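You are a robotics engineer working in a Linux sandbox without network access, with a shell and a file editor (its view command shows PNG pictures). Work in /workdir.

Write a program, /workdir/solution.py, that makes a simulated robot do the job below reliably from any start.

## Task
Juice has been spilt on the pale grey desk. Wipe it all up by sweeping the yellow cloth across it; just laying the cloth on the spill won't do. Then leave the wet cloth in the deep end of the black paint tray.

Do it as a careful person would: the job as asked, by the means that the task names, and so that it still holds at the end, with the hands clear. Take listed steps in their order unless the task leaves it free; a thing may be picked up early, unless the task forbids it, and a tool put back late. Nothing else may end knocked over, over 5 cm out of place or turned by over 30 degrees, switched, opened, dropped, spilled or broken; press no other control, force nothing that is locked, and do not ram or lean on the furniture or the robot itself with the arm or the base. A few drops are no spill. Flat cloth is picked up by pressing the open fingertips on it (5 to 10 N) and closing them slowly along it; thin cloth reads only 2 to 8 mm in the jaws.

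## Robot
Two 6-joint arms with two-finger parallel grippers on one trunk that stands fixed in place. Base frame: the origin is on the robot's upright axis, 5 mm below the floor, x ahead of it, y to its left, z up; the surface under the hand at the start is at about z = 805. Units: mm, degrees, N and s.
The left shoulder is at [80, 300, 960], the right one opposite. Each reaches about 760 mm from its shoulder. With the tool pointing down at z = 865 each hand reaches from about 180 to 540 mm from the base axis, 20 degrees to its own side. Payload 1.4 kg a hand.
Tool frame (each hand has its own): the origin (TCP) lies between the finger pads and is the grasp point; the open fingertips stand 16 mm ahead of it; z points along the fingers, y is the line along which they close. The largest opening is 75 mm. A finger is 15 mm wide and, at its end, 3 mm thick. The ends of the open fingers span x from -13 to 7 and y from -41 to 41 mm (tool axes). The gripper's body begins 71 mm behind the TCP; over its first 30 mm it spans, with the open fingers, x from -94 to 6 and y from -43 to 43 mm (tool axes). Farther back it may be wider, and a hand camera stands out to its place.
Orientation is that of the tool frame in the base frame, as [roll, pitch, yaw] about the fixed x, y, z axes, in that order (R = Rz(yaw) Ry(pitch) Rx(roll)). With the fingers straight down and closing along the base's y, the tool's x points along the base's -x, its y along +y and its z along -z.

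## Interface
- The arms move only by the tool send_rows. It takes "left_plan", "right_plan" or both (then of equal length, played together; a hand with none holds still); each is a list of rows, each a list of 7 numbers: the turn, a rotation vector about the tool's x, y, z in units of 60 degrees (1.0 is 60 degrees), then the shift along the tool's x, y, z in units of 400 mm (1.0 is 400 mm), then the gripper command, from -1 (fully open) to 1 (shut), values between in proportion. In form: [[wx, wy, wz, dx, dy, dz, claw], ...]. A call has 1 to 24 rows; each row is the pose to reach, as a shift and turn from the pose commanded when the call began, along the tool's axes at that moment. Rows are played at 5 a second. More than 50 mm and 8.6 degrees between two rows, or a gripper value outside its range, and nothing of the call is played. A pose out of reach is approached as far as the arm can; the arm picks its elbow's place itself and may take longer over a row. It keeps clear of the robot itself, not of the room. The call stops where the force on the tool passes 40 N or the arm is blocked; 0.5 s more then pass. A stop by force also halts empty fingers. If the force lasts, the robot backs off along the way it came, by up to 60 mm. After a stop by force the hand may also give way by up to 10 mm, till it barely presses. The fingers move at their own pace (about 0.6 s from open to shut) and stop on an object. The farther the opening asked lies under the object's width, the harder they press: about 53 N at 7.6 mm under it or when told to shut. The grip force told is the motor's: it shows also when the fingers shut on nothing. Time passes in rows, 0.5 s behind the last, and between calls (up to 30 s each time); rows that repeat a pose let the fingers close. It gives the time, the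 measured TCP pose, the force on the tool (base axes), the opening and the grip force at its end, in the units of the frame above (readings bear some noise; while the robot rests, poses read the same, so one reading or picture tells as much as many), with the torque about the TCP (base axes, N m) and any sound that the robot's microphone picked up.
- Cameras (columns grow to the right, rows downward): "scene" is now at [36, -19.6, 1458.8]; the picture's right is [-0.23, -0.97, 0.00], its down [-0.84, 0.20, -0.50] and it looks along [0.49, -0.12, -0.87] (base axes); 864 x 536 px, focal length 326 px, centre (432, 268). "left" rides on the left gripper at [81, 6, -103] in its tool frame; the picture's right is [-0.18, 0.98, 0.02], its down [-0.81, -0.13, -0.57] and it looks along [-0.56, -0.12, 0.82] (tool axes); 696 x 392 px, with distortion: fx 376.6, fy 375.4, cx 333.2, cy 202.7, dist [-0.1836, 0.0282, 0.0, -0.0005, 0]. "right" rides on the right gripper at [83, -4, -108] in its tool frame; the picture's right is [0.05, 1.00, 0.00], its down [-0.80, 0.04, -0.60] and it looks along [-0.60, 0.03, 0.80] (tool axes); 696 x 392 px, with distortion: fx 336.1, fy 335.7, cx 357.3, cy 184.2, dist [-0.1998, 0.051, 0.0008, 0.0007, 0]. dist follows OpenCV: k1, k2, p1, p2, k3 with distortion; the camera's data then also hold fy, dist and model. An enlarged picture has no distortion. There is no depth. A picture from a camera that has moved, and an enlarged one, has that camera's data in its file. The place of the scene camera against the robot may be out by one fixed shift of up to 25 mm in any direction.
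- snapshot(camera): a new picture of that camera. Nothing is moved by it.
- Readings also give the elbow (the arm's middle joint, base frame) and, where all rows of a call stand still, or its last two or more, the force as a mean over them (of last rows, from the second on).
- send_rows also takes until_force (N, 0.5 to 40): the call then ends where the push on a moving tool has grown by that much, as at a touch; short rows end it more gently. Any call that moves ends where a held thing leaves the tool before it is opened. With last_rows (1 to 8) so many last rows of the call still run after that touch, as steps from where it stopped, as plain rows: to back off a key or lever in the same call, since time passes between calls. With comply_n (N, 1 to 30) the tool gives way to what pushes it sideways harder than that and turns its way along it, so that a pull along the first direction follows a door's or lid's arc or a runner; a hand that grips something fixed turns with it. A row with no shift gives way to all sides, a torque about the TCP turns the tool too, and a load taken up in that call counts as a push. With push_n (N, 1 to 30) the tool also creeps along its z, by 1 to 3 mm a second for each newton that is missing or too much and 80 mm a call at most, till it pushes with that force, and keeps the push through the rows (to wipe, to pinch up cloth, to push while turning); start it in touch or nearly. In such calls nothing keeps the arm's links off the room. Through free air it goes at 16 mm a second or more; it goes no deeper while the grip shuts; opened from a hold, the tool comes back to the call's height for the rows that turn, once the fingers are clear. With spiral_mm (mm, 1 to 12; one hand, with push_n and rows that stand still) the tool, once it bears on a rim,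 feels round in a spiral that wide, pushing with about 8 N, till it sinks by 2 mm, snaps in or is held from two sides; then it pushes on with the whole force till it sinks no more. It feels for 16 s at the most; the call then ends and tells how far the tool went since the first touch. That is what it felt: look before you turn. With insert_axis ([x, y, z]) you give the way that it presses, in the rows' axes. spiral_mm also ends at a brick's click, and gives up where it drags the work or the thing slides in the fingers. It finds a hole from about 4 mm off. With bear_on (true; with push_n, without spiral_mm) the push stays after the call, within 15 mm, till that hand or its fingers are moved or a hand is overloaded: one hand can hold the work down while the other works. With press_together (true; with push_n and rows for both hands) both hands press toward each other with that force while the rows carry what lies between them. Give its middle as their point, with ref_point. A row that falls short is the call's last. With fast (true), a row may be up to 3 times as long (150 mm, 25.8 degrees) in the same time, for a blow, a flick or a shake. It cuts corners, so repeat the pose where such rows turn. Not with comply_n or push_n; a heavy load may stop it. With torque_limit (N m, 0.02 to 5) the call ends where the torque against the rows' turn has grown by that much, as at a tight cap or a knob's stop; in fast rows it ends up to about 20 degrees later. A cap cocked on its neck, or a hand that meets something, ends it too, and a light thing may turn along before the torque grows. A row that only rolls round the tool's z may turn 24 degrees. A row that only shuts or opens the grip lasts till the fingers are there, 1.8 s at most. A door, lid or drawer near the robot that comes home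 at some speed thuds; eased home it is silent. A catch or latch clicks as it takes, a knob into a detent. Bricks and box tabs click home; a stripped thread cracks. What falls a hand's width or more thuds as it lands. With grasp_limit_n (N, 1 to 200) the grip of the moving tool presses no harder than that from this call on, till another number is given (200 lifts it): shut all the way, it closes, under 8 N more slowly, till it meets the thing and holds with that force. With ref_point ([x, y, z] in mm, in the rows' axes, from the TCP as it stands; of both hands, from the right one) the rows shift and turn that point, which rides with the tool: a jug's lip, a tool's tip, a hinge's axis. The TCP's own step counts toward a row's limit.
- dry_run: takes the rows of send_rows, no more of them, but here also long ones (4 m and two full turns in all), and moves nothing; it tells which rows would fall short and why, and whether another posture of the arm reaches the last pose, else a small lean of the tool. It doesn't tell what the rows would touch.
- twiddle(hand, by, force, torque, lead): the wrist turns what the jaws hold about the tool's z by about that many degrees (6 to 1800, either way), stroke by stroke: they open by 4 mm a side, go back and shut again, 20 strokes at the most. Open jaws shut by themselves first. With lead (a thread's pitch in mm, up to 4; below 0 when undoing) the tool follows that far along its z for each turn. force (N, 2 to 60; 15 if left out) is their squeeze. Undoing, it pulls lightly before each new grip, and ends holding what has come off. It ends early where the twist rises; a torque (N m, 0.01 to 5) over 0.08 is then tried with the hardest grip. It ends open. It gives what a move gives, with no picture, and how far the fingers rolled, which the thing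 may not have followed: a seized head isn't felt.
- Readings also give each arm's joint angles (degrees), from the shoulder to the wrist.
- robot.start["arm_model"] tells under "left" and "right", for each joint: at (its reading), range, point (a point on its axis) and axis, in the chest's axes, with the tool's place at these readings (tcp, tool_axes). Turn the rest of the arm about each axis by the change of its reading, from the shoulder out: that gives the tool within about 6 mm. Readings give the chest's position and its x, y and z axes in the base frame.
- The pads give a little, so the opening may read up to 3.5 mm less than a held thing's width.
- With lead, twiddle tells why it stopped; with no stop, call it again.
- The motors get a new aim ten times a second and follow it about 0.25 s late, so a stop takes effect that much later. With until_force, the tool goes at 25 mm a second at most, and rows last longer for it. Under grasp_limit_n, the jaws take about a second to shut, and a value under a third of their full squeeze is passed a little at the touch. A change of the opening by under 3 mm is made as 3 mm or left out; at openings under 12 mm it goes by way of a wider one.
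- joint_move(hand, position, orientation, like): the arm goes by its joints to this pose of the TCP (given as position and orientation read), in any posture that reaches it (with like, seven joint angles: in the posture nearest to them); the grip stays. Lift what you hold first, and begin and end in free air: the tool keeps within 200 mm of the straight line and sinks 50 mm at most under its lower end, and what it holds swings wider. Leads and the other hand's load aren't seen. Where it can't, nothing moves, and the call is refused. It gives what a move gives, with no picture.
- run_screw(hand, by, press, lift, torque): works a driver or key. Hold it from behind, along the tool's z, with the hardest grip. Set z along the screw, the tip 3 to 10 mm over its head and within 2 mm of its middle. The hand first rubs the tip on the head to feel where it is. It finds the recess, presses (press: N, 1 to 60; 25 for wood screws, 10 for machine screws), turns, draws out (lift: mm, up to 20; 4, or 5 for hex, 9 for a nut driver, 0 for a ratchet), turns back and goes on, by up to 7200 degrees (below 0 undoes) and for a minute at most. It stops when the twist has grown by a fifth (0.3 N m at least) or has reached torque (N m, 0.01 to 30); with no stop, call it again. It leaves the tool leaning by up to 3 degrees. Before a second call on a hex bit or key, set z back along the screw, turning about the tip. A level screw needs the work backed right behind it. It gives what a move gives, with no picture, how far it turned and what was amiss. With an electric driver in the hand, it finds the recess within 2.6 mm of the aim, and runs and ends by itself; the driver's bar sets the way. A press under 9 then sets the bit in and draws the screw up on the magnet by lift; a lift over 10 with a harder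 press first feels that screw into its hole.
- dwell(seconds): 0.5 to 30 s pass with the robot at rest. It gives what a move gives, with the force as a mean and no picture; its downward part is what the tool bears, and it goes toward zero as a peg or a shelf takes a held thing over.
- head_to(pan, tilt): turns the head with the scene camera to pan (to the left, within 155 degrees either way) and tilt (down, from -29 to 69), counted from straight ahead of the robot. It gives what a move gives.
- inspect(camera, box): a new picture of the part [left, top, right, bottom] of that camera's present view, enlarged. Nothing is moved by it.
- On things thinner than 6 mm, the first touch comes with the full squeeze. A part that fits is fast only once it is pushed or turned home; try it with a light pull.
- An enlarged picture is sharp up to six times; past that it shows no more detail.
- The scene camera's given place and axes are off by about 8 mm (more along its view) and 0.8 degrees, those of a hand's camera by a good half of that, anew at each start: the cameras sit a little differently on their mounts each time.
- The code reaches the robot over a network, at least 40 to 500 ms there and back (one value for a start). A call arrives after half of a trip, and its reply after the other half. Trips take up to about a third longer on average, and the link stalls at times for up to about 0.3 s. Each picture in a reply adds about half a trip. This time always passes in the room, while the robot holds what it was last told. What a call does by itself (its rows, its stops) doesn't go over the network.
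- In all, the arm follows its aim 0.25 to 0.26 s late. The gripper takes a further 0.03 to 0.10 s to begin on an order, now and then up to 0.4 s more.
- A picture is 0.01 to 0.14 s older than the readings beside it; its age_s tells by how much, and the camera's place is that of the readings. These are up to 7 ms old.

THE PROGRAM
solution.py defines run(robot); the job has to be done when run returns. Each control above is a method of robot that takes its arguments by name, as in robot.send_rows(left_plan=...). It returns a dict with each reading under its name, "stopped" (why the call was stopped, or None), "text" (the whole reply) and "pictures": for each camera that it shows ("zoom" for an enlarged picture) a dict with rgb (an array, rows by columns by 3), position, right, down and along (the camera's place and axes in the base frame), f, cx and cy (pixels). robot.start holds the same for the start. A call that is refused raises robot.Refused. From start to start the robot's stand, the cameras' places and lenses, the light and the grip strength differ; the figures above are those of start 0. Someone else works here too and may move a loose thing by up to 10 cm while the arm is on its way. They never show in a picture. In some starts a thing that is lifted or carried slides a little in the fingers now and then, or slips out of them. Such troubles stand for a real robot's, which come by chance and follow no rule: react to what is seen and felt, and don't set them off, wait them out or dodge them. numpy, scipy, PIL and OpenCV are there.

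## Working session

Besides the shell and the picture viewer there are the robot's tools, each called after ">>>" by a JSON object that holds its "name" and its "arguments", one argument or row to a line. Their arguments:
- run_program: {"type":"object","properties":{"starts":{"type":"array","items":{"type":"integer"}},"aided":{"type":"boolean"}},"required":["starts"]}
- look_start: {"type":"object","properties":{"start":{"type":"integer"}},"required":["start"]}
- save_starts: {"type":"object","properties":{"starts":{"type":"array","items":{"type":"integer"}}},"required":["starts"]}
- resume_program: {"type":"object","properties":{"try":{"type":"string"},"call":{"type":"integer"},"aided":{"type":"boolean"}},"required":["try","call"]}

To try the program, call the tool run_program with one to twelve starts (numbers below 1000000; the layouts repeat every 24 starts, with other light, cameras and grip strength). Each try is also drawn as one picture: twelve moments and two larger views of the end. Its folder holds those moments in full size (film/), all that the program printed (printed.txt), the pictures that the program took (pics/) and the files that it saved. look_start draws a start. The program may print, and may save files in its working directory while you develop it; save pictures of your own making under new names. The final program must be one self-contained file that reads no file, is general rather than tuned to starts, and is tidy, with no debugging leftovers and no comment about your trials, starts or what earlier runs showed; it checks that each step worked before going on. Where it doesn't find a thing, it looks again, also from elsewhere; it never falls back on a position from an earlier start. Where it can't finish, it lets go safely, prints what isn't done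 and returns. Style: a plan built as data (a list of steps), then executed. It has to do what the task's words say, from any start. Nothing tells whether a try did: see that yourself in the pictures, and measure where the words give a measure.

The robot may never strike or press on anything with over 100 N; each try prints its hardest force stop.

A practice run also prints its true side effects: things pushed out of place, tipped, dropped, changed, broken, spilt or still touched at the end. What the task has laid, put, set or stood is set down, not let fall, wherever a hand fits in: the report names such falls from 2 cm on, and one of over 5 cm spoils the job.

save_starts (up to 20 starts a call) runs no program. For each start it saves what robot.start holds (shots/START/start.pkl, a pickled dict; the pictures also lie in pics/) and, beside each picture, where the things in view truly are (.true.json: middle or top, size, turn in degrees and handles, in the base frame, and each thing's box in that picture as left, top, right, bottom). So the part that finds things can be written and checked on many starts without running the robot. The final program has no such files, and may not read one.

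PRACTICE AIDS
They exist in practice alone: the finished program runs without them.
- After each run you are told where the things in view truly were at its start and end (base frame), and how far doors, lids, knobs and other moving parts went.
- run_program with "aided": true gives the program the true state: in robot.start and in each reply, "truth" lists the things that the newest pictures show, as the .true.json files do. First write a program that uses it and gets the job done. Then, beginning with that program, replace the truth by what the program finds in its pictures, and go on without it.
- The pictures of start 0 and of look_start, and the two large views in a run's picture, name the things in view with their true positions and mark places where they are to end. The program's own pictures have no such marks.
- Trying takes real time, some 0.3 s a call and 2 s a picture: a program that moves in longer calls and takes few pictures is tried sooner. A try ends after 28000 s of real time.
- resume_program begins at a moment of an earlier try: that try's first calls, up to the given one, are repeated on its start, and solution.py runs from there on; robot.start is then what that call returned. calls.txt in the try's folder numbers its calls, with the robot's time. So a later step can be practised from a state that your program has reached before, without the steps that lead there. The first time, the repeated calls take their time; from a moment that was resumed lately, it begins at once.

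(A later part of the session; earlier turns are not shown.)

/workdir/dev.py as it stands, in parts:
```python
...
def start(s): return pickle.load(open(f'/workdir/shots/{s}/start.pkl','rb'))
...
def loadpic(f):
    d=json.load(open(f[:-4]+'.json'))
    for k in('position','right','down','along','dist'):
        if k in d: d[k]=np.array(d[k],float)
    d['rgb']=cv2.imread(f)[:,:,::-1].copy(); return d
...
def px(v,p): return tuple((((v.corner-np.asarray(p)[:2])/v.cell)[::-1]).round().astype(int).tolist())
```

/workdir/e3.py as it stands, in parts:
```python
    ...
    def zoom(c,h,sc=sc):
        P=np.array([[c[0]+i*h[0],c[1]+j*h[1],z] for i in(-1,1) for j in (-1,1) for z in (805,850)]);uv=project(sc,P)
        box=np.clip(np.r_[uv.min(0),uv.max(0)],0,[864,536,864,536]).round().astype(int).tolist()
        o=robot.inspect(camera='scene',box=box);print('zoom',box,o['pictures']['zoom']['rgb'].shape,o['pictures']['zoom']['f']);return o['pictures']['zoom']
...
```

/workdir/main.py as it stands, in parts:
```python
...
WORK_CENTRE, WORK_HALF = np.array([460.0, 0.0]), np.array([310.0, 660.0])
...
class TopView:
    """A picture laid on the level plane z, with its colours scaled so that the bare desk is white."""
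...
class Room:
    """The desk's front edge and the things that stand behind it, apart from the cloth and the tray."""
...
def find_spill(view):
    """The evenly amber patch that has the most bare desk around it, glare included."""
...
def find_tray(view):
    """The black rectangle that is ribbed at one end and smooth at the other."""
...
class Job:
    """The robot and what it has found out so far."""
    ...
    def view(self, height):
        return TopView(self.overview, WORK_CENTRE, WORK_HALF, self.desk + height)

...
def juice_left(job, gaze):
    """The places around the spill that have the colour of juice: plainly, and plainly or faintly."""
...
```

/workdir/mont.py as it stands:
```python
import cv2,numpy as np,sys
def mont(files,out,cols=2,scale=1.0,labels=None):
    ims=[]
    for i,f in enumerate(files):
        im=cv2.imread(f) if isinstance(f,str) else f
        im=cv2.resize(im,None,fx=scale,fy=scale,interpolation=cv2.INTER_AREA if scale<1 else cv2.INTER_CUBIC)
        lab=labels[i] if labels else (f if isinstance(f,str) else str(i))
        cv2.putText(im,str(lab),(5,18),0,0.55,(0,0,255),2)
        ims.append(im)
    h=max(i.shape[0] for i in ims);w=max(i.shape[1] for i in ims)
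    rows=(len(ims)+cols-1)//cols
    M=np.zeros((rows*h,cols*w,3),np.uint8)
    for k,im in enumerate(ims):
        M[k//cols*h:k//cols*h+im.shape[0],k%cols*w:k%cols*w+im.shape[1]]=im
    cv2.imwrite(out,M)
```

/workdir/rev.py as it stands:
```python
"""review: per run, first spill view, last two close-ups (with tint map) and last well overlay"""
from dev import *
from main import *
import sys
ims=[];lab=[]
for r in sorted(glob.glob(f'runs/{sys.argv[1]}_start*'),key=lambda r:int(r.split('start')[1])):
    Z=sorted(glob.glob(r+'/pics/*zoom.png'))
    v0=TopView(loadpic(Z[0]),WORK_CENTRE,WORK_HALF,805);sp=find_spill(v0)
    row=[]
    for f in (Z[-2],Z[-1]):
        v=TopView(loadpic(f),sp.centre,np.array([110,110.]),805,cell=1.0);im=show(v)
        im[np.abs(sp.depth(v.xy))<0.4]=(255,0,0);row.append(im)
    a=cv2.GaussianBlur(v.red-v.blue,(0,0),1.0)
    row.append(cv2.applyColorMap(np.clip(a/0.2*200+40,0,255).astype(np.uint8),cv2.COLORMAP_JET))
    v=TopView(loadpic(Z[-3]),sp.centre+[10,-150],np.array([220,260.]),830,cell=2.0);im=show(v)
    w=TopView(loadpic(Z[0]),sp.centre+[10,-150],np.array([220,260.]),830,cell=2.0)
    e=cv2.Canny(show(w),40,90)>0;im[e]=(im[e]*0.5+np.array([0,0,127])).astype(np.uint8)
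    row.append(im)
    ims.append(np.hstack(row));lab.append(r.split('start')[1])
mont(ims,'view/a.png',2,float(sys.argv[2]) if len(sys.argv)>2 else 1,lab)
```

View /workdir/view/a.png

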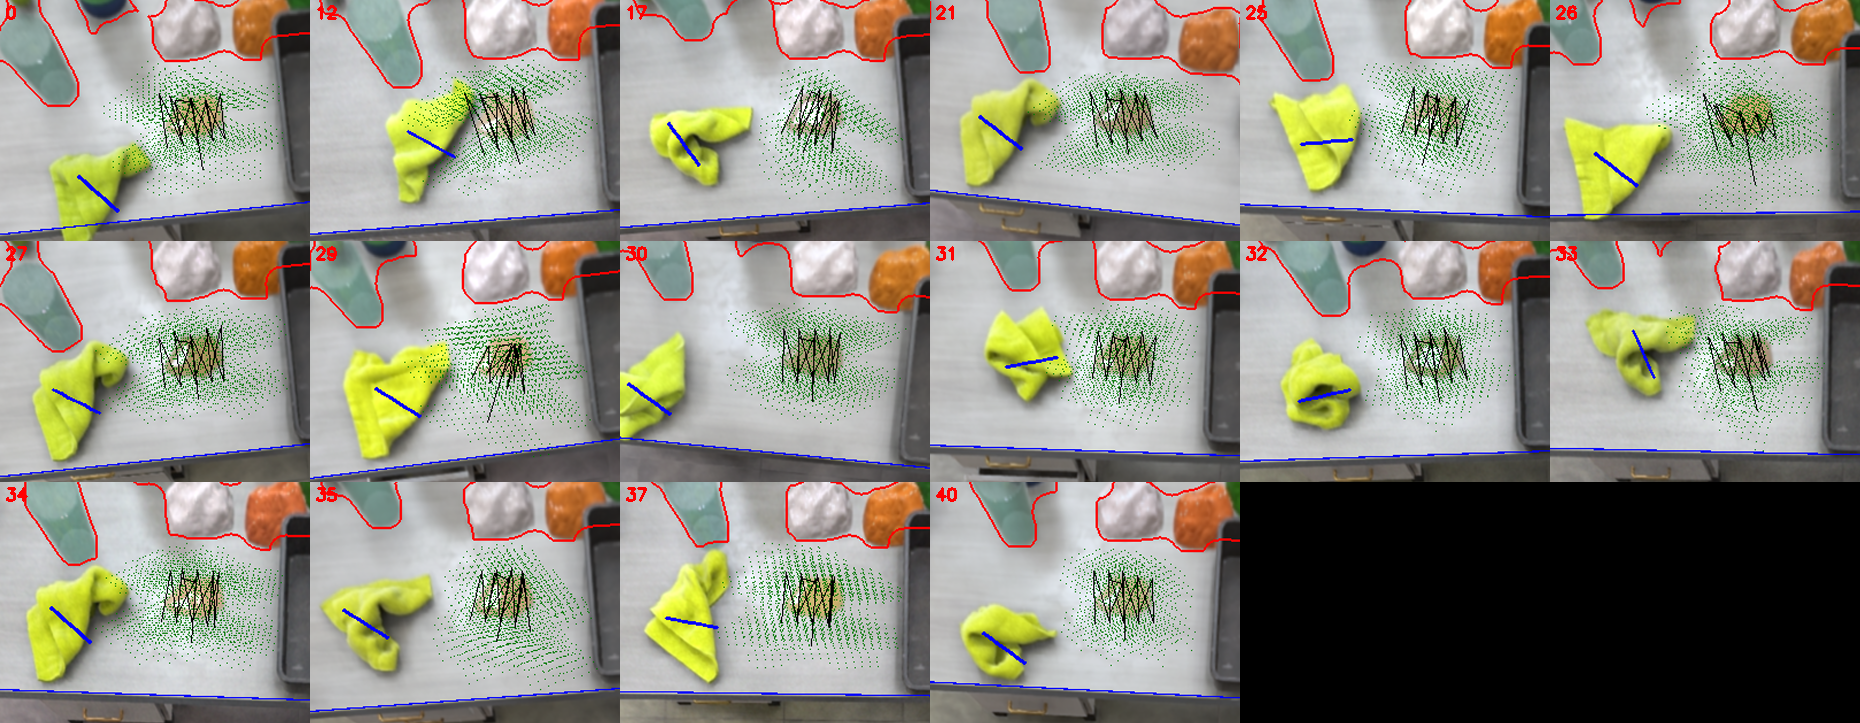

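```bash
cd /workdir && cat > t8.py <<'EOF'
from dev import *
import sys
from main import *
class Rb: pass
for r in sum([sorted(glob.glob(f'runs/{a}_start*')) for a in sys.argv[1:]],[]):
    rb=Rb();rb.start=start(0);job=Job(rb)
    Z=sorted(glob.glob(r+'/pics/*zoom.png'))
    job.overview=loadpic(Z[0])
    v=job.view(0);job.spill=find_spill(v)
    job.tray=find_tray(job.view(64));job.room=Room(v,job.spill,job.tray)
    out=[]
    for f in Z[5:]:
        p=loadpic(f)
        if np.abs(np.array(p['position'])-job.overview['position']).max()>8:
            job.photo=lambda *a:p
            out.append([len(x) for x in juice_left(job,None)])
    print(r[5:],out)
EOF
python t8.py 010; cat main.py footer.py > solution.py
```

```text
010_start1 [[0, 0], [0, 0], [0, 0], [0, 0], [0, 0], [0, 0]]
010_start12 [[291, 622], [0, 0], [0, 0], [0, 0], [0, 0]]
010_start13 [[147, 371], [0, 0], [0, 0], [0, 0], [0, 0]]
010_start16 [[0, 0], [0, 0], [0, 0], [0, 0]]
010_start2 [[0, 0], [0, 0], [0, 0], [0, 0]]
010_start3 [[0, 0], [0, 0], [0, 0], [0, 0], [0, 0]]
010_start5 [[0, 0], [0, 0], [0, 0], [0, 0], [0, 0], [0, 0], [0, 0]]
010_start7 [[0, 0], [0, 0], [0, 0], [0, 0]]
010_start8 [[0, 0], [0, 0], [0, 0], [0, 0]]
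010_start9 [[0, 0], [0, 0], [0, 0], [0, 0]]
```

>>> {"name": "run_program", "arguments": {
  "starts": [36,38,39,42,43,44,46,47,49,50,53,61]
}}

```text
start 36: the program ran to its end; ended at 160 s after 86 calls; force stops 0; side effects: none; picture: runs/011_start36/film.png
truly, at the start (base frame, mm): yellow cleaning cloth middle [465.0, 244.0, 821.0], its own corners [[560.0, 198.0, 818.0], [483.0, 242.0, 807.0], [363.0, 291.0, 813.0], [493.0, 297.0, 823.0]], 35% lying open; paint tray middle [487.0, -199.0, 839.0], turned -86.0 degrees; drinking glass middle [587.0, 288.0, 850.0], turned 126.0 degrees; crumpled sandwich wrapper middle [650.0, 124.0, 827.0]; filler jar middle [618.0, 547.0, 899.0], turned 124.0 degrees; lime middle [712.0, 402.0, 825.0], turned 96.0 degrees; filler jar lid middle [618.0, 547.0, 982.0], turned 124.0 degrees; green flask middle [756.0, 233.0, 918.0], turned 146.0 degrees; crumpled snack packet middle [644.0, -5.0, 833.0]; green lunch bag middle [761.0, -155.0, 896.0]; flask stopper middle [756.0, 233.0, 1036.0], turned 146.0 degrees; black tool pouch middle [73.0, -530.0, 819.0]
truly, at the end (base frame, mm): yellow cleaning cloth middle [491.0, -102.0, 826.0], its own corners [[548.0, -71.0, 812.0], [524.0, -71.0, 829.0], [412.0, -81.0, 816.0], [478.0, -70.0, 825.0]], 25% lying open; paint tray middle [487.0, -199.0, 839.0], turned -86.0 degrees; black tool pouch middle [73.0, -530.0, 819.0]; glove box middle [241.0, -836.0, 845.0], turned -117.0 degrees; filler jar middle [618.0, 547.0, 899.0], turned 124.0 degrees; drinking glass middle [587.0, 288.0, 850.0], turned 126.0 degrees
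Done: no juice is seen on the desk, and the cloth lies in the tray's deep end.

start 38: the program ran to its end; ended at 169 s after 86 calls; force stops 0; side effects: none; picture: runs/011_start38/film.png
truly, at the start (base frame, mm): yellow cleaning cloth middle [446.0, 304.0, 819.0], its own corners [[498.0, 246.0, 803.0], [438.0, 304.0, 803.0], [338.0, 359.0, 812.0], [481.0, 356.0, 821.0]], 39% lying open; paint tray middle [457.0, -206.0, 834.0], turned -90.0 degrees; drinking glass middle [595.0, 288.0, 845.0], turned 87.0 degrees; crumpled sandwich wrapper middle [641.0, 105.0, 823.0]; filler jar middle [636.0, 530.0, 894.0], turned 120.0 degrees; lime middle [721.0, 380.0, 820.0], turned 92.0 degrees; filler jar lid middle [636.0, 530.0, 978.0], turned 120.0 degrees; green flask middle [750.0, 228.0, 913.0], turned 49.0 degrees; green lunch bag middle [734.0, -180.0, 891.0]; crumpled snack packet middle [627.0, -23.0, 829.0]; flask stopper middle [750.0, 228.0, 1031.0], turned 49.0 degrees; black tool pouch middle [23.0, -510.0, 815.0]
truly, at the end (base frame, mm): yellow cleaning cloth middle [482.0, -106.0, 823.0], its own corners [[575.0, -99.0, 807.0], [480.0, -120.0, 812.0], [375.0, -105.0, 810.0], [480.0, -71.0, 807.0]], 30% lying open; paint tray middle [457.0, -206.0, 834.0], turned -90.0 degrees; black tool pouch middle [23.0, -510.0, 815.0]; glove box middle [215.0, -767.0, 755.0], turned 96.0 degrees; filler jar middle [636.0, 530.0, 894.0], turned 120.0 degrees; drinking glass middle [595.0, 288.0, 845.0], turned 87.0 degrees
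Done: no juice is seen on the desk, and the cloth lies in the tray's deep end.

start 39: the program ran to its end; ended at 164 s after 86 calls; force stops 0; side effects: none; picture: runs/011_start39/film.png
truly, at the start (base frame, mm): yellow cleaning cloth middle [452.0, 238.0, 820.0], its own corners [[497.0, 174.0, 804.0], [444.0, 238.0, 803.0], [351.0, 305.0, 813.0], [492.0, 286.0, 822.0]], 39% lying open; paint tray middle [405.0, -272.0, 835.0], turned -96.0 degrees; drinking glass middle [577.0, 219.0, 846.0], turned 40.0 degrees; crumpled snack packet middle [593.0, -108.0, 829.0]; green lunch bag middle [681.0, -276.0, 892.0]; filler jar middle [667.0, 440.0, 895.0], turned 114.0 degrees; filler jar lid middle [667.0, 440.0, 978.0], turned 114.0 degrees; lime middle [734.0, 281.0, 821.0], turned 86.0 degrees; crumpled sandwich wrapper middle [623.0, 18.0, 824.0]; green flask middle [745.0, 166.0, 914.0], turned 130.0 degrees; flask stopper middle [745.0, 166.0, 1032.0], turned 130.0 degrees; masking tape roll middle [732.0, 551.0, 824.0], turned 84.0 degrees; crumpled tissue middle [830.0, -209.0, 817.0]
truly, at the end (base frame, mm): yellow cleaning cloth middle [432.0, -166.0, 823.0], its own corners [[536.0, -147.0, 808.0], [415.0, -167.0, 823.0], [344.0, -147.0, 813.0], [412.0, -132.0, 843.0]], 32% lying open; paint tray middle [405.0, -271.0, 835.0], turned -96.0 degrees; filler jar middle [667.0, 440.0, 895.0], turned 114.0 degrees; black tool pouch middle [-63.0, -521.0, 815.0]; drinking glass middle [577.0, 219.0, 846.0], turned 40.0 degrees
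Done: no juice is seen on the desk, and the cloth lies in the tray's deep end.

start 42: the program ran to its end; ended at 132 s after 84 calls; force stops 0; side effects: none; picture: runs/011_start42/film.png
truly, at the start (base frame, mm): yellow cleaning cloth middle [372.0, 301.0, 825.0], its own corners [[389.0, 300.0, 807.0], [347.0, 399.0, 807.0], [303.0, 307.0, 804.0], [423.0, 339.0, 808.0]], 32% lying open; paint tray middle [473.0, -188.0, 835.0], turned -86.0 degrees; drinking glass middle [587.0, 359.0, 849.0], turned 82.0 degrees; crumpled sandwich wrapper middle [640.0, 134.0, 827.0]; filler jar middle [611.0, 557.0, 898.0], turned 124.0 degrees; filler jar lid middle [611.0, 557.0, 981.0], turned 124.0 degrees; green flask middle [771.0, 273.0, 917.0], turned 109.0 degrees; crumpled snack packet middle [632.0, 5.0, 832.0]; green lunch bag middle [748.0, -146.0, 895.0]; flask stopper middle [771.0, 273.0, 1035.0], turned 109.0 degrees
truly, at the end (base frame, mm): yellow cleaning cloth middle [470.0, -78.0, 826.0], its own corners [[476.0, -69.0, 810.0], [410.0, -79.0, 811.0], [408.0, -99.0, 811.0], [465.0, -58.0, 826.0]], 23% lying open; paint tray middle [472.0, -180.0, 835.0], turned -87.0 degrees; black tool pouch middle [57.0, -515.0, 818.0]; filler jar middle [611.0, 557.0, 898.0], turned 124.0 degrees; drinking glass middle [587.0, 359.0, 849.0], turned 82.0 degrees; glove box middle [270.0, -782.0, 759.0], turned 100.0 degrees
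Done: no juice is seen on the desk, and the cloth lies in the tray's deep end.

start 43: the program ran to its end; ended at 156 s after 98 calls; force stops 0; side effects: none; picture: runs/011_start43/film.png
truly, at the start (base frame, mm): yellow cleaning cloth middle [394.0, 208.0, 817.0], its own corners [[444.0, 109.0, 809.0], [413.0, 204.0, 801.0], [314.0, 165.0, 793.0], [417.0, 281.0, 801.0]], 37% lying open; paint tray middle [438.0, -254.0, 830.0], turned -92.0 degrees; drinking glass middle [644.0, 230.0, 843.0], turned 106.0 degrees; filler jar middle [648.0, 474.0, 892.0], turned 118.0 degrees; crumpled snack packet middle [615.0, -78.0, 826.0]; filler jar lid middle [648.0, 474.0, 975.0], turned 118.0 degrees; green lunch bag middle [715.0, -239.0, 889.0]; lime middle [726.0, 320.0, 818.0], turned 90.0 degrees; crumpled sandwich wrapper middle [635.0, 49.0, 821.0]; green flask middle [754.0, 212.0, 911.0], turned 74.0 degrees; flask stopper middle [754.0, 212.0, 1029.0], turned 74.0 degrees; masking tape roll middle [704.0, 589.0, 821.0], turned 88.0 degrees; plastic cup middle [725.0, -27.0, 844.0], turned 59.0 degrees
truly, at the end (base frame, mm): yellow cleaning cloth middle [460.0, -161.0, 821.0], its own corners [[523.0, -220.0, 810.0], [425.0, -126.0, 805.0], [421.0, -177.0, 806.0], [449.0, -108.0, 812.0]], 29% lying open; paint tray middle [438.0, -254.0, 830.0], turned -92.0 degrees; black tool pouch middle [-8.0, -539.0, 812.0]; filler jar middle [648.0, 474.0, 892.0], turned 118.0 degrees; glove box middle [214.0, -832.0, 753.0], turned 104.0 degrees
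Setback in 'wipe up the juice': about 494 square mm of juice are still seen.
Done: no juice is seen on the desk, and the cloth lies in the tray's deep end.

start 44: the program ran to its end; ended at 169 s after 84 calls; force stops 0; side effects: none; picture: runs/011_start44/film.png
truly, at the start (base frame, mm): yellow cleaning cloth middle [448.0, 296.0, 820.0], its own corners [[500.0, 238.0, 804.0], [440.0, 296.0, 804.0], [340.0, 352.0, 813.0], [483.0, 348.0, 822.0]], 39% lying open; paint tray middle [459.0, -214.0, 835.0], turned -90.0 degrees; drinking glass middle [594.0, 307.0, 847.0], turned 116.0 degrees; filler jar middle [639.0, 522.0, 895.0], turned 120.0 degrees; crumpled sandwich wrapper middle [643.0, 97.0, 824.0]; lime middle [723.0, 371.0, 822.0], turned 92.0 degrees; filler jar lid middle [639.0, 522.0, 979.0], turned 120.0 degrees; green lunch bag middle [735.0, -188.0, 892.0]; crumpled snack packet middle [629.0, -31.0, 830.0]; green flask middle [749.0, 192.0, 914.0], turned 80.0 degrees; flask stopper middle [749.0, 192.0, 1032.0], turned 80.0 degrees; black tool pouch middle [24.0, -517.0, 816.0]
truly, at the end (base frame, mm): yellow cleaning cloth middle [462.0, -111.0, 826.0], its own corners [[578.0, -88.0, 817.0], [433.0, -100.0, 808.0], [339.0, -106.0, 818.0], [439.0, -85.0, 849.0]], 38% lying open; paint tray middle [459.0, -213.0, 835.0], turned -90.0 degrees; black tool pouch middle [24.0, -517.0, 816.0]; filler jar middle [639.0, 522.0, 895.0], turned 120.0 degrees; drinking glass middle [594.0, 307.0, 847.0], turned 116.0 degrees; glove box middle [213.0, -861.0, 756.0], turned 82.0 degrees
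Done: no juice is seen on the desk, and the cloth lies in the tray's deep end.

start 46: the program ran to its end; ended at 137 s after 84 calls; force stops 0; side effects: none; picture: runs/011_start46/film.png
truly, at the start (base frame, mm): yellow cleaning cloth middle [410.0, 255.0, 813.0], its own corners [[381.0, 182.0, 796.0], [439.0, 194.0, 797.0], [383.0, 316.0, 800.0], [461.0, 233.0, 797.0]], 37% lying open; paint tray middle [471.0, -204.0, 826.0], turned -89.0 degrees; drinking glass middle [650.0, 285.0, 839.0], turned 58.0 degrees; crumpled sandwich wrapper middle [653.0, 108.0, 816.0]; filler jar middle [646.0, 533.0, 888.0], turned 121.0 degrees; lime middle [731.0, 383.0, 814.0], turned 93.0 degrees; filler jar lid middle [646.0, 533.0, 971.0], turned 121.0 degrees; green lunch bag middle [747.0, -177.0, 885.0]; crumpled snack packet middle [639.0, -20.0, 822.0]; green flask middle [780.0, 220.0, 907.0], turned 134.0 degrees; flask stopper middle [780.0, 220.0, 1025.0], turned 134.0 degrees; black tool pouch middle [38.0, -510.0, 808.0]
truly, at the end (base frame, mm): yellow cleaning cloth middle [477.0, -109.0, 818.0], its own corners [[580.0, -132.0, 801.0], [520.0, -141.0, 800.0], [383.0, -143.0, 800.0], [485.0, -68.0, 802.0]], 34% lying open; paint tray middle [471.0, -204.0, 826.0], turned -89.0 degrees; black tool pouch middle [38.0, -510.0, 808.0]; filler jar middle [646.0, 533.0, 888.0], turned 121.0 degrees; glove box middle [191.0, -859.0, 834.0], turned -98.0 degrees
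Done: no juice is seen on the desk, and the cloth lies in the tray's deep end.

start 47: the program ran to its end; ended at 176 s after 84 calls; force stops 0; side effects: none; picture: runs/011_start47/film.png
truly, at the start (base frame, mm): yellow cleaning cloth middle [417.0, 214.0, 827.0], its own corners [[405.0, 144.0, 820.0], [416.0, 128.0, 810.0], [397.0, 304.0, 814.0], [434.0, 195.0, 810.0]], 35% lying open; paint tray middle [416.0, -252.0, 838.0], turned -96.0 degrees; drinking glass middle [620.0, 201.0, 853.0], turned 34.0 degrees; green lunch bag middle [689.0, -260.0, 898.0]; crumpled snack packet middle [601.0, -91.0, 836.0]; filler jar middle [676.0, 457.0, 902.0], turned 114.0 degrees; filler jar lid middle [676.0, 457.0, 985.0], turned 114.0 degrees; lime middle [742.0, 297.0, 828.0], turned 86.0 degrees; crumpled sandwich wrapper middle [631.0, 34.0, 830.0]; green flask middle [795.0, 110.0, 921.0], turned 92.0 degrees; masking tape roll middle [741.0, 567.0, 831.0], turned 84.0 degrees
truly, at the end (base frame, mm): yellow cleaning cloth middle [436.0, -165.0, 830.0], its own corners [[512.0, -200.0, 814.0], [483.0, -196.0, 815.0], [363.0, -166.0, 815.0], [454.0, -169.0, 827.0]], 33% lying open; paint tray middle [416.0, -252.0, 838.0], turned -96.0 degrees; glove box middle [102.0, -789.0, 848.0], turned -121.0 degrees; black tool pouch middle [-56.0, -504.0, 822.0]; filler jar middle [676.0, 457.0, 902.0], turned 114.0 degrees
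Done: no juice is seen on the desk, and the cloth lies in the tray's deep end.

start 49: the program ran to its end; ended at 146 s after 87 calls; force stops 0; side effects: none; picture: runs/011_start49/film.png
truly, at the start (base frame, mm): yellow cleaning cloth middle [514.0, 284.0, 808.0], its own corners [[530.0, 321.0, 797.0], [559.0, 380.0, 800.0], [408.0, 306.0, 803.0], [536.0, 318.0, 827.0]], 42% lying open; paint tray middle [498.0, -215.0, 826.0], turned -92.0 degrees; drinking glass middle [632.0, 306.0, 840.0], turned 103.0 degrees; filler jar middle [701.0, 514.0, 889.0], turned 118.0 degrees; crumpled sandwich wrapper middle [692.0, 90.0, 817.0]; filler jar lid middle [701.0, 514.0, 972.0], turned 118.0 degrees; crumpled snack packet middle [673.0, -38.0, 823.0]; green lunch bag middle [775.0, -198.0, 886.0]; lime middle [781.0, 361.0, 815.0], turned 91.0 degrees; black tool pouch middle [53.0, -504.0, 809.0]; green flask middle [807.0, 190.0, 908.0], turned 144.0 degrees; flask stopper middle [807.0, 190.0, 1026.0], turned 144.0 degrees
truly, at the end (base frame, mm): yellow cleaning cloth middle [502.0, -108.0, 819.0], its own corners [[518.0, -87.0, 812.0], [589.0, -74.0, 802.0], [448.0, -85.0, 803.0], [506.0, -94.0, 848.0]], 28% lying open; paint tray middle [498.0, -215.0, 826.0], turned -92.0 degrees; black tool pouch middle [53.0, -504.0, 809.0]; glove box middle [173.0, -786.0, 750.0], turned 87.0 degrees; drinking glass middle [632.0, 306.0, 840.0], turned 103.0 degrees; filler jar middle [701.0, 514.0, 889.0], turned 118.0 degrees
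Done: no juice is seen on the desk, and the cloth lies in the tray's deep end.

start 50: the program ran to its end; ended at 138 s after 80 calls; force stops 0; side effects: none; picture: runs/011_start50/film.png
truly, at the start (base frame, mm): yellow cleaning cloth middle [349.0, 209.0, 811.0], its own corners [[381.0, 187.0, 802.0], [403.0, 304.0, 804.0], [246.0, 269.0, 809.0], [392.0, 231.0, 820.0]], 47% lying open; paint tray middle [387.0, -320.0, 831.0], turned -90.0 degrees; drinking glass middle [546.0, 274.0, 845.0], turned 82.0 degrees; filler jar middle [566.0, 415.0, 894.0], turned 120.0 degrees; filler jar lid middle [566.0, 415.0, 977.0], turned 120.0 degrees; crumpled snack packet middle [555.0, -137.0, 828.0]; lime middle [650.0, 265.0, 820.0], turned 92.0 degrees; green lunch bag middle [662.0, -295.0, 890.0]; green flask middle [660.0, 151.0, 913.0], turned 104.0 degrees; masking tape roll middle [618.0, 533.0, 823.0], turned 90.0 degrees; flask stopper middle [660.0, 151.0, 1031.0], turned 104.0 degrees; crumpled sandwich wrapper middle [570.0, -9.0, 822.0]; tape measure middle [755.0, 255.0, 835.0], turned 87.0 degrees; plastic cup middle [659.0, -29.0, 846.0], turned 53.0 degrees; green carrier bag middle [780.0, 457.0, 850.0]; sports bottle cap middle [766.0, 456.0, 973.0], turned 90.0 degrees
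truly, at the end (base frame, mm): yellow cleaning cloth middle [391.0, -220.0, 824.0], its own corners [[427.0, -184.0, 806.0], [352.0, -179.0, 806.0], [274.0, -216.0, 817.0], [406.0, -195.0, 853.0]], 31% lying open; paint tray middle [387.0, -320.0, 831.0], turned -90.0 degrees; filler jar middle [566.0, 415.0, 894.0], turned 120.0 degrees; drinking glass middle [546.0, 274.0, 845.0], turned 82.0 degrees; masking tape roll middle [618.0, 533.0, 823.0], turned 90.0 degrees; black tool pouch middle [-50.0, -623.0, 814.0]
Done: no juice is seen on the desk, and the cloth lies in the tray's deep end.

start 53: the program ran to its end; ended at 161 s after 85 calls; force stops 0; side effects: none; picture: runs/011_start53/film.png
truly, at the start (base frame, mm): yellow cleaning cloth middle [408.0, 296.0, 809.0], its own corners [[502.0, 205.0, 803.0], [488.0, 363.0, 802.0], [300.0, 352.0, 811.0], [425.0, 334.0, 813.0]], 61% lying open; paint tray middle [470.0, -211.0, 831.0], turned -84.0 degrees; drinking glass middle [565.0, 348.0, 845.0], turned 74.0 degrees; filler jar middle [574.0, 539.0, 894.0], turned 126.0 degrees; crumpled sandwich wrapper middle [622.0, 117.0, 822.0]; green flask middle [696.0, 312.0, 913.0], turned 91.0 degrees; lime middle [673.0, 398.0, 820.0], turned 98.0 degrees; filler jar lid middle [574.0, 539.0, 977.0], turned 126.0 degrees; flask stopper middle [696.0, 312.0, 1031.0], turned 91.0 degrees; crumpled snack packet middle [620.0, -12.0, 828.0]; green lunch bag middle [742.0, -157.0, 890.0]; plastic cup middle [757.0, 117.0, 846.0], turned 56.0 degrees; masking tape roll middle [614.0, 661.0, 823.0], turned 96.0 degrees; tape measure middle [810.0, 406.0, 818.0], turned 91.0 degrees
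truly, at the end (base frame, mm): yellow cleaning cloth middle [459.0, -123.0, 821.0], its own corners [[518.0, -101.0, 806.0], [463.0, -85.0, 806.0], [368.0, -68.0, 813.0], [458.0, -120.0, 845.0]], 34% lying open; paint tray middle [470.0, -207.0, 831.0], turned -84.0 degrees; black tool pouch middle [68.0, -557.0, 814.0]; filler jar middle [574.0, 539.0, 894.0], turned 126.0 degrees; drinking glass middle [565.0, 348.0, 845.0], turned 74.0 degrees; glove box middle [200.0, -817.0, 755.0], turned 97.0 degrees; masking tape roll middle [614.0, 661.0, 823.0], turned 96.0 degrees; lime middle [673.0, 398.0, 820.0], turned 98.0 degrees
Done: no juice is seen on the desk, and the cloth lies in the tray's deep end.

start 61: the program ran to its end; ended at 159 s after 84 calls; force stops 0; side effects: none; picture: runs/011_start61/film.png
truly, at the start (base frame, mm): yellow cleaning cloth middle [440.0, 250.0, 822.0], its own corners [[532.0, 195.0, 812.0], [398.0, 284.0, 812.0], [320.0, 221.0, 817.0], [446.0, 319.0, 817.0]], 46% lying open; paint tray middle [421.0, -273.0, 840.0], turned -92.0 degrees; drinking glass middle [585.0, 218.0, 855.0], turned 93.0 degrees; filler jar middle [625.0, 456.0, 904.0], turned 118.0 degrees; crumpled snack packet middle [597.0, -96.0, 838.0]; filler jar lid middle [625.0, 456.0, 987.0], turned 118.0 degrees; green lunch bag middle [698.0, -257.0, 900.0]; lime middle [704.0, 303.0, 830.0], turned 91.0 degrees; crumpled sandwich wrapper middle [615.0, 31.0, 832.0]; green flask middle [740.0, 144.0, 923.0], turned 39.0 degrees; masking tape roll middle [680.0, 572.0, 833.0], turned 88.0 degrees; flask stopper middle [740.0, 144.0, 1041.0], turned 39.0 degrees; tape measure middle [810.0, 278.0, 828.0], turned 110.0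 degrees
truly, at the end (base frame, mm): yellow cleaning cloth middle [438.0, -171.0, 830.0], its own corners [[503.0, -190.0, 816.0], [398.0, -188.0, 819.0], [343.0, -161.0, 819.0], [440.0, -139.0, 816.0]], 27% lying open; paint tray middle [421.0, -273.0, 840.0], turned -92.0 degrees; filler jar middle [625.0, 456.0, 904.0], turned 118.0 degrees; black tool pouch middle [-23.0, -563.0, 824.0]; glove box middle [120.0, -800.0, 765.0], turned 149.0 degrees; drinking glass middle [585.0, 218.0, 855.0], turned 93.0 degrees; masking tape roll middle [680.0, 572.0, 833.0], turned 88.0 degrees
Done: no juice is seen on the desk, and the cloth lies in the tray's deep end.
```

```bash
cd /workdir && python rev.py 011 1.0 && python - <<'EOF'
from dev import *
from main import *
ims=[];lab=[]
for r in sorted(glob.glob('runs/011_*')):
    Z=sorted(glob.glob(r+'/pics/*zoom.png'))
    v=TopView(loadpic(Z[0]),WORK_CENTRE,WORK_HALF,805);x,y=px(v,find_spill(v).centre)
    for f in sorted(glob.glob(r+'/dbg*load.png')):
        im=cv2.copyMakeBorder(cv2.imread(f),200,200,200,200,0)
        ims.append(im[y+110:y+310,x+90:x+300]);lab.append(r[14:])
mont(ims,'view/b.png',8,1.1,lab)
EOF
```

```text
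(no output)
```

View /workdir/view/a.png

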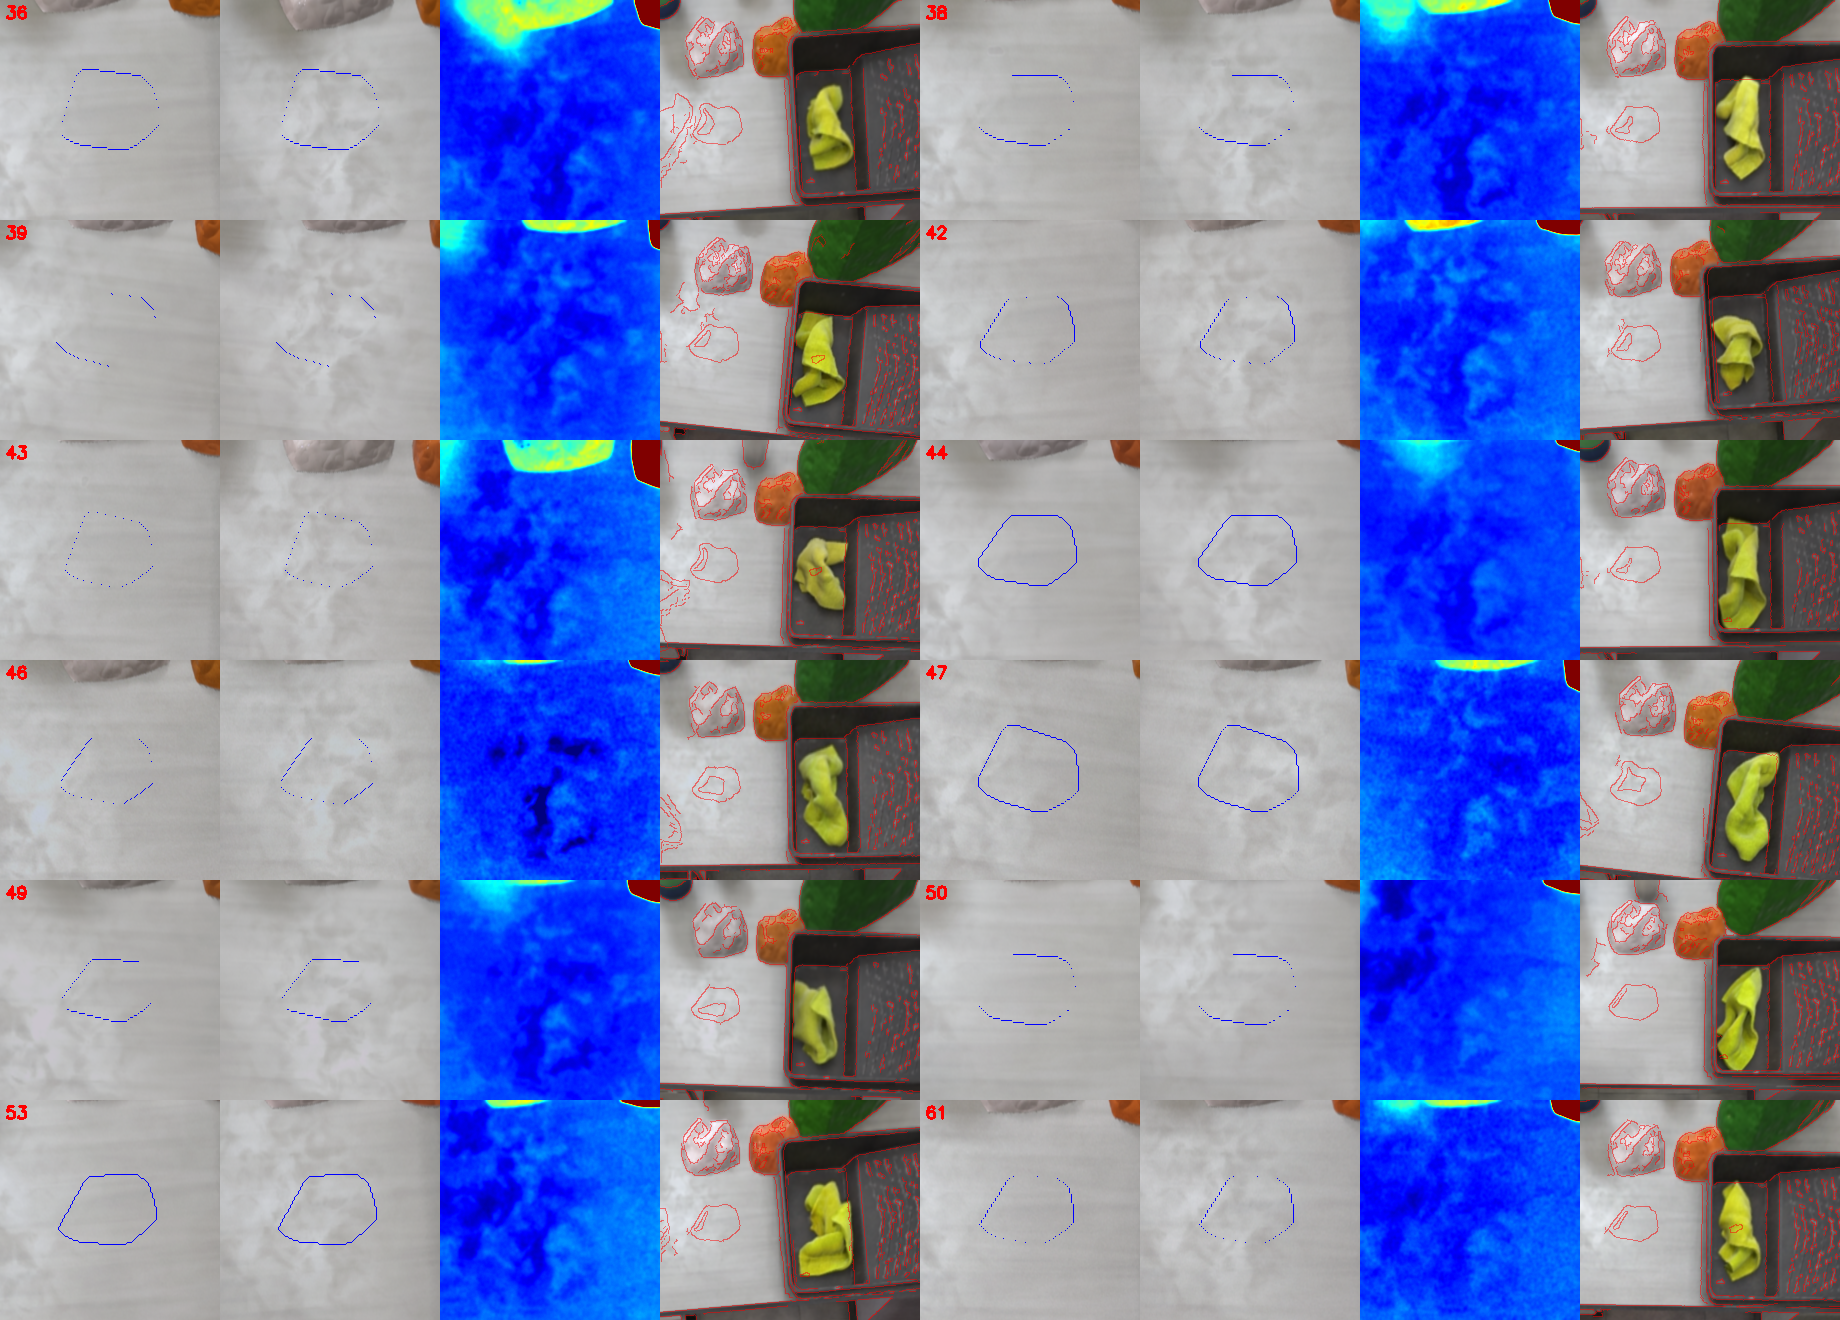

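View /workdir/view/b.png

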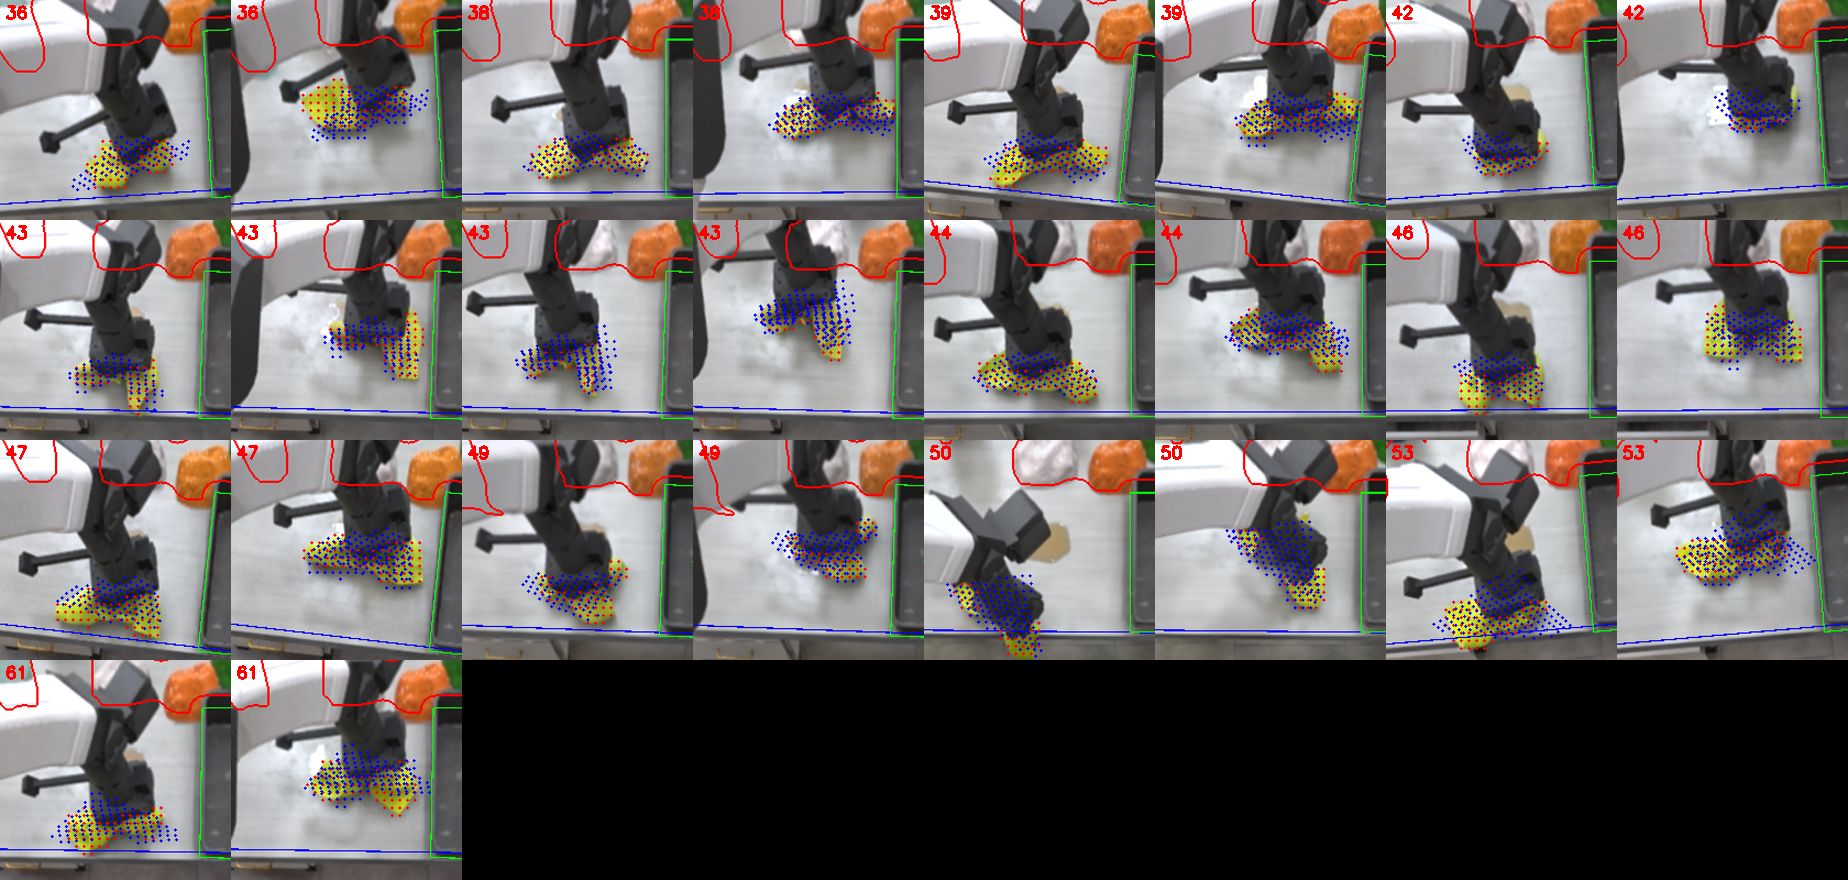

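```bash
cd /workdir && python mkfault.py "{12:'edge',1:'edge',3:'rim',5:'rim2',13:'sweep',19:'carry',14:'well',22:'ramp',2:'rim2',23:'sweep'}" && cat main.py footer.py fault.py > solution.py
```

```text
{438.7: 'edge', 416.3: 'edge', 377.7: 'rim', 322.9: 'rim2', 337.9: 'sweep', 345.3: 'carry', 355.5: 'well', 320.3: 'ramp', 341.6: 'rim2', 374.7: 'sweep'}
```

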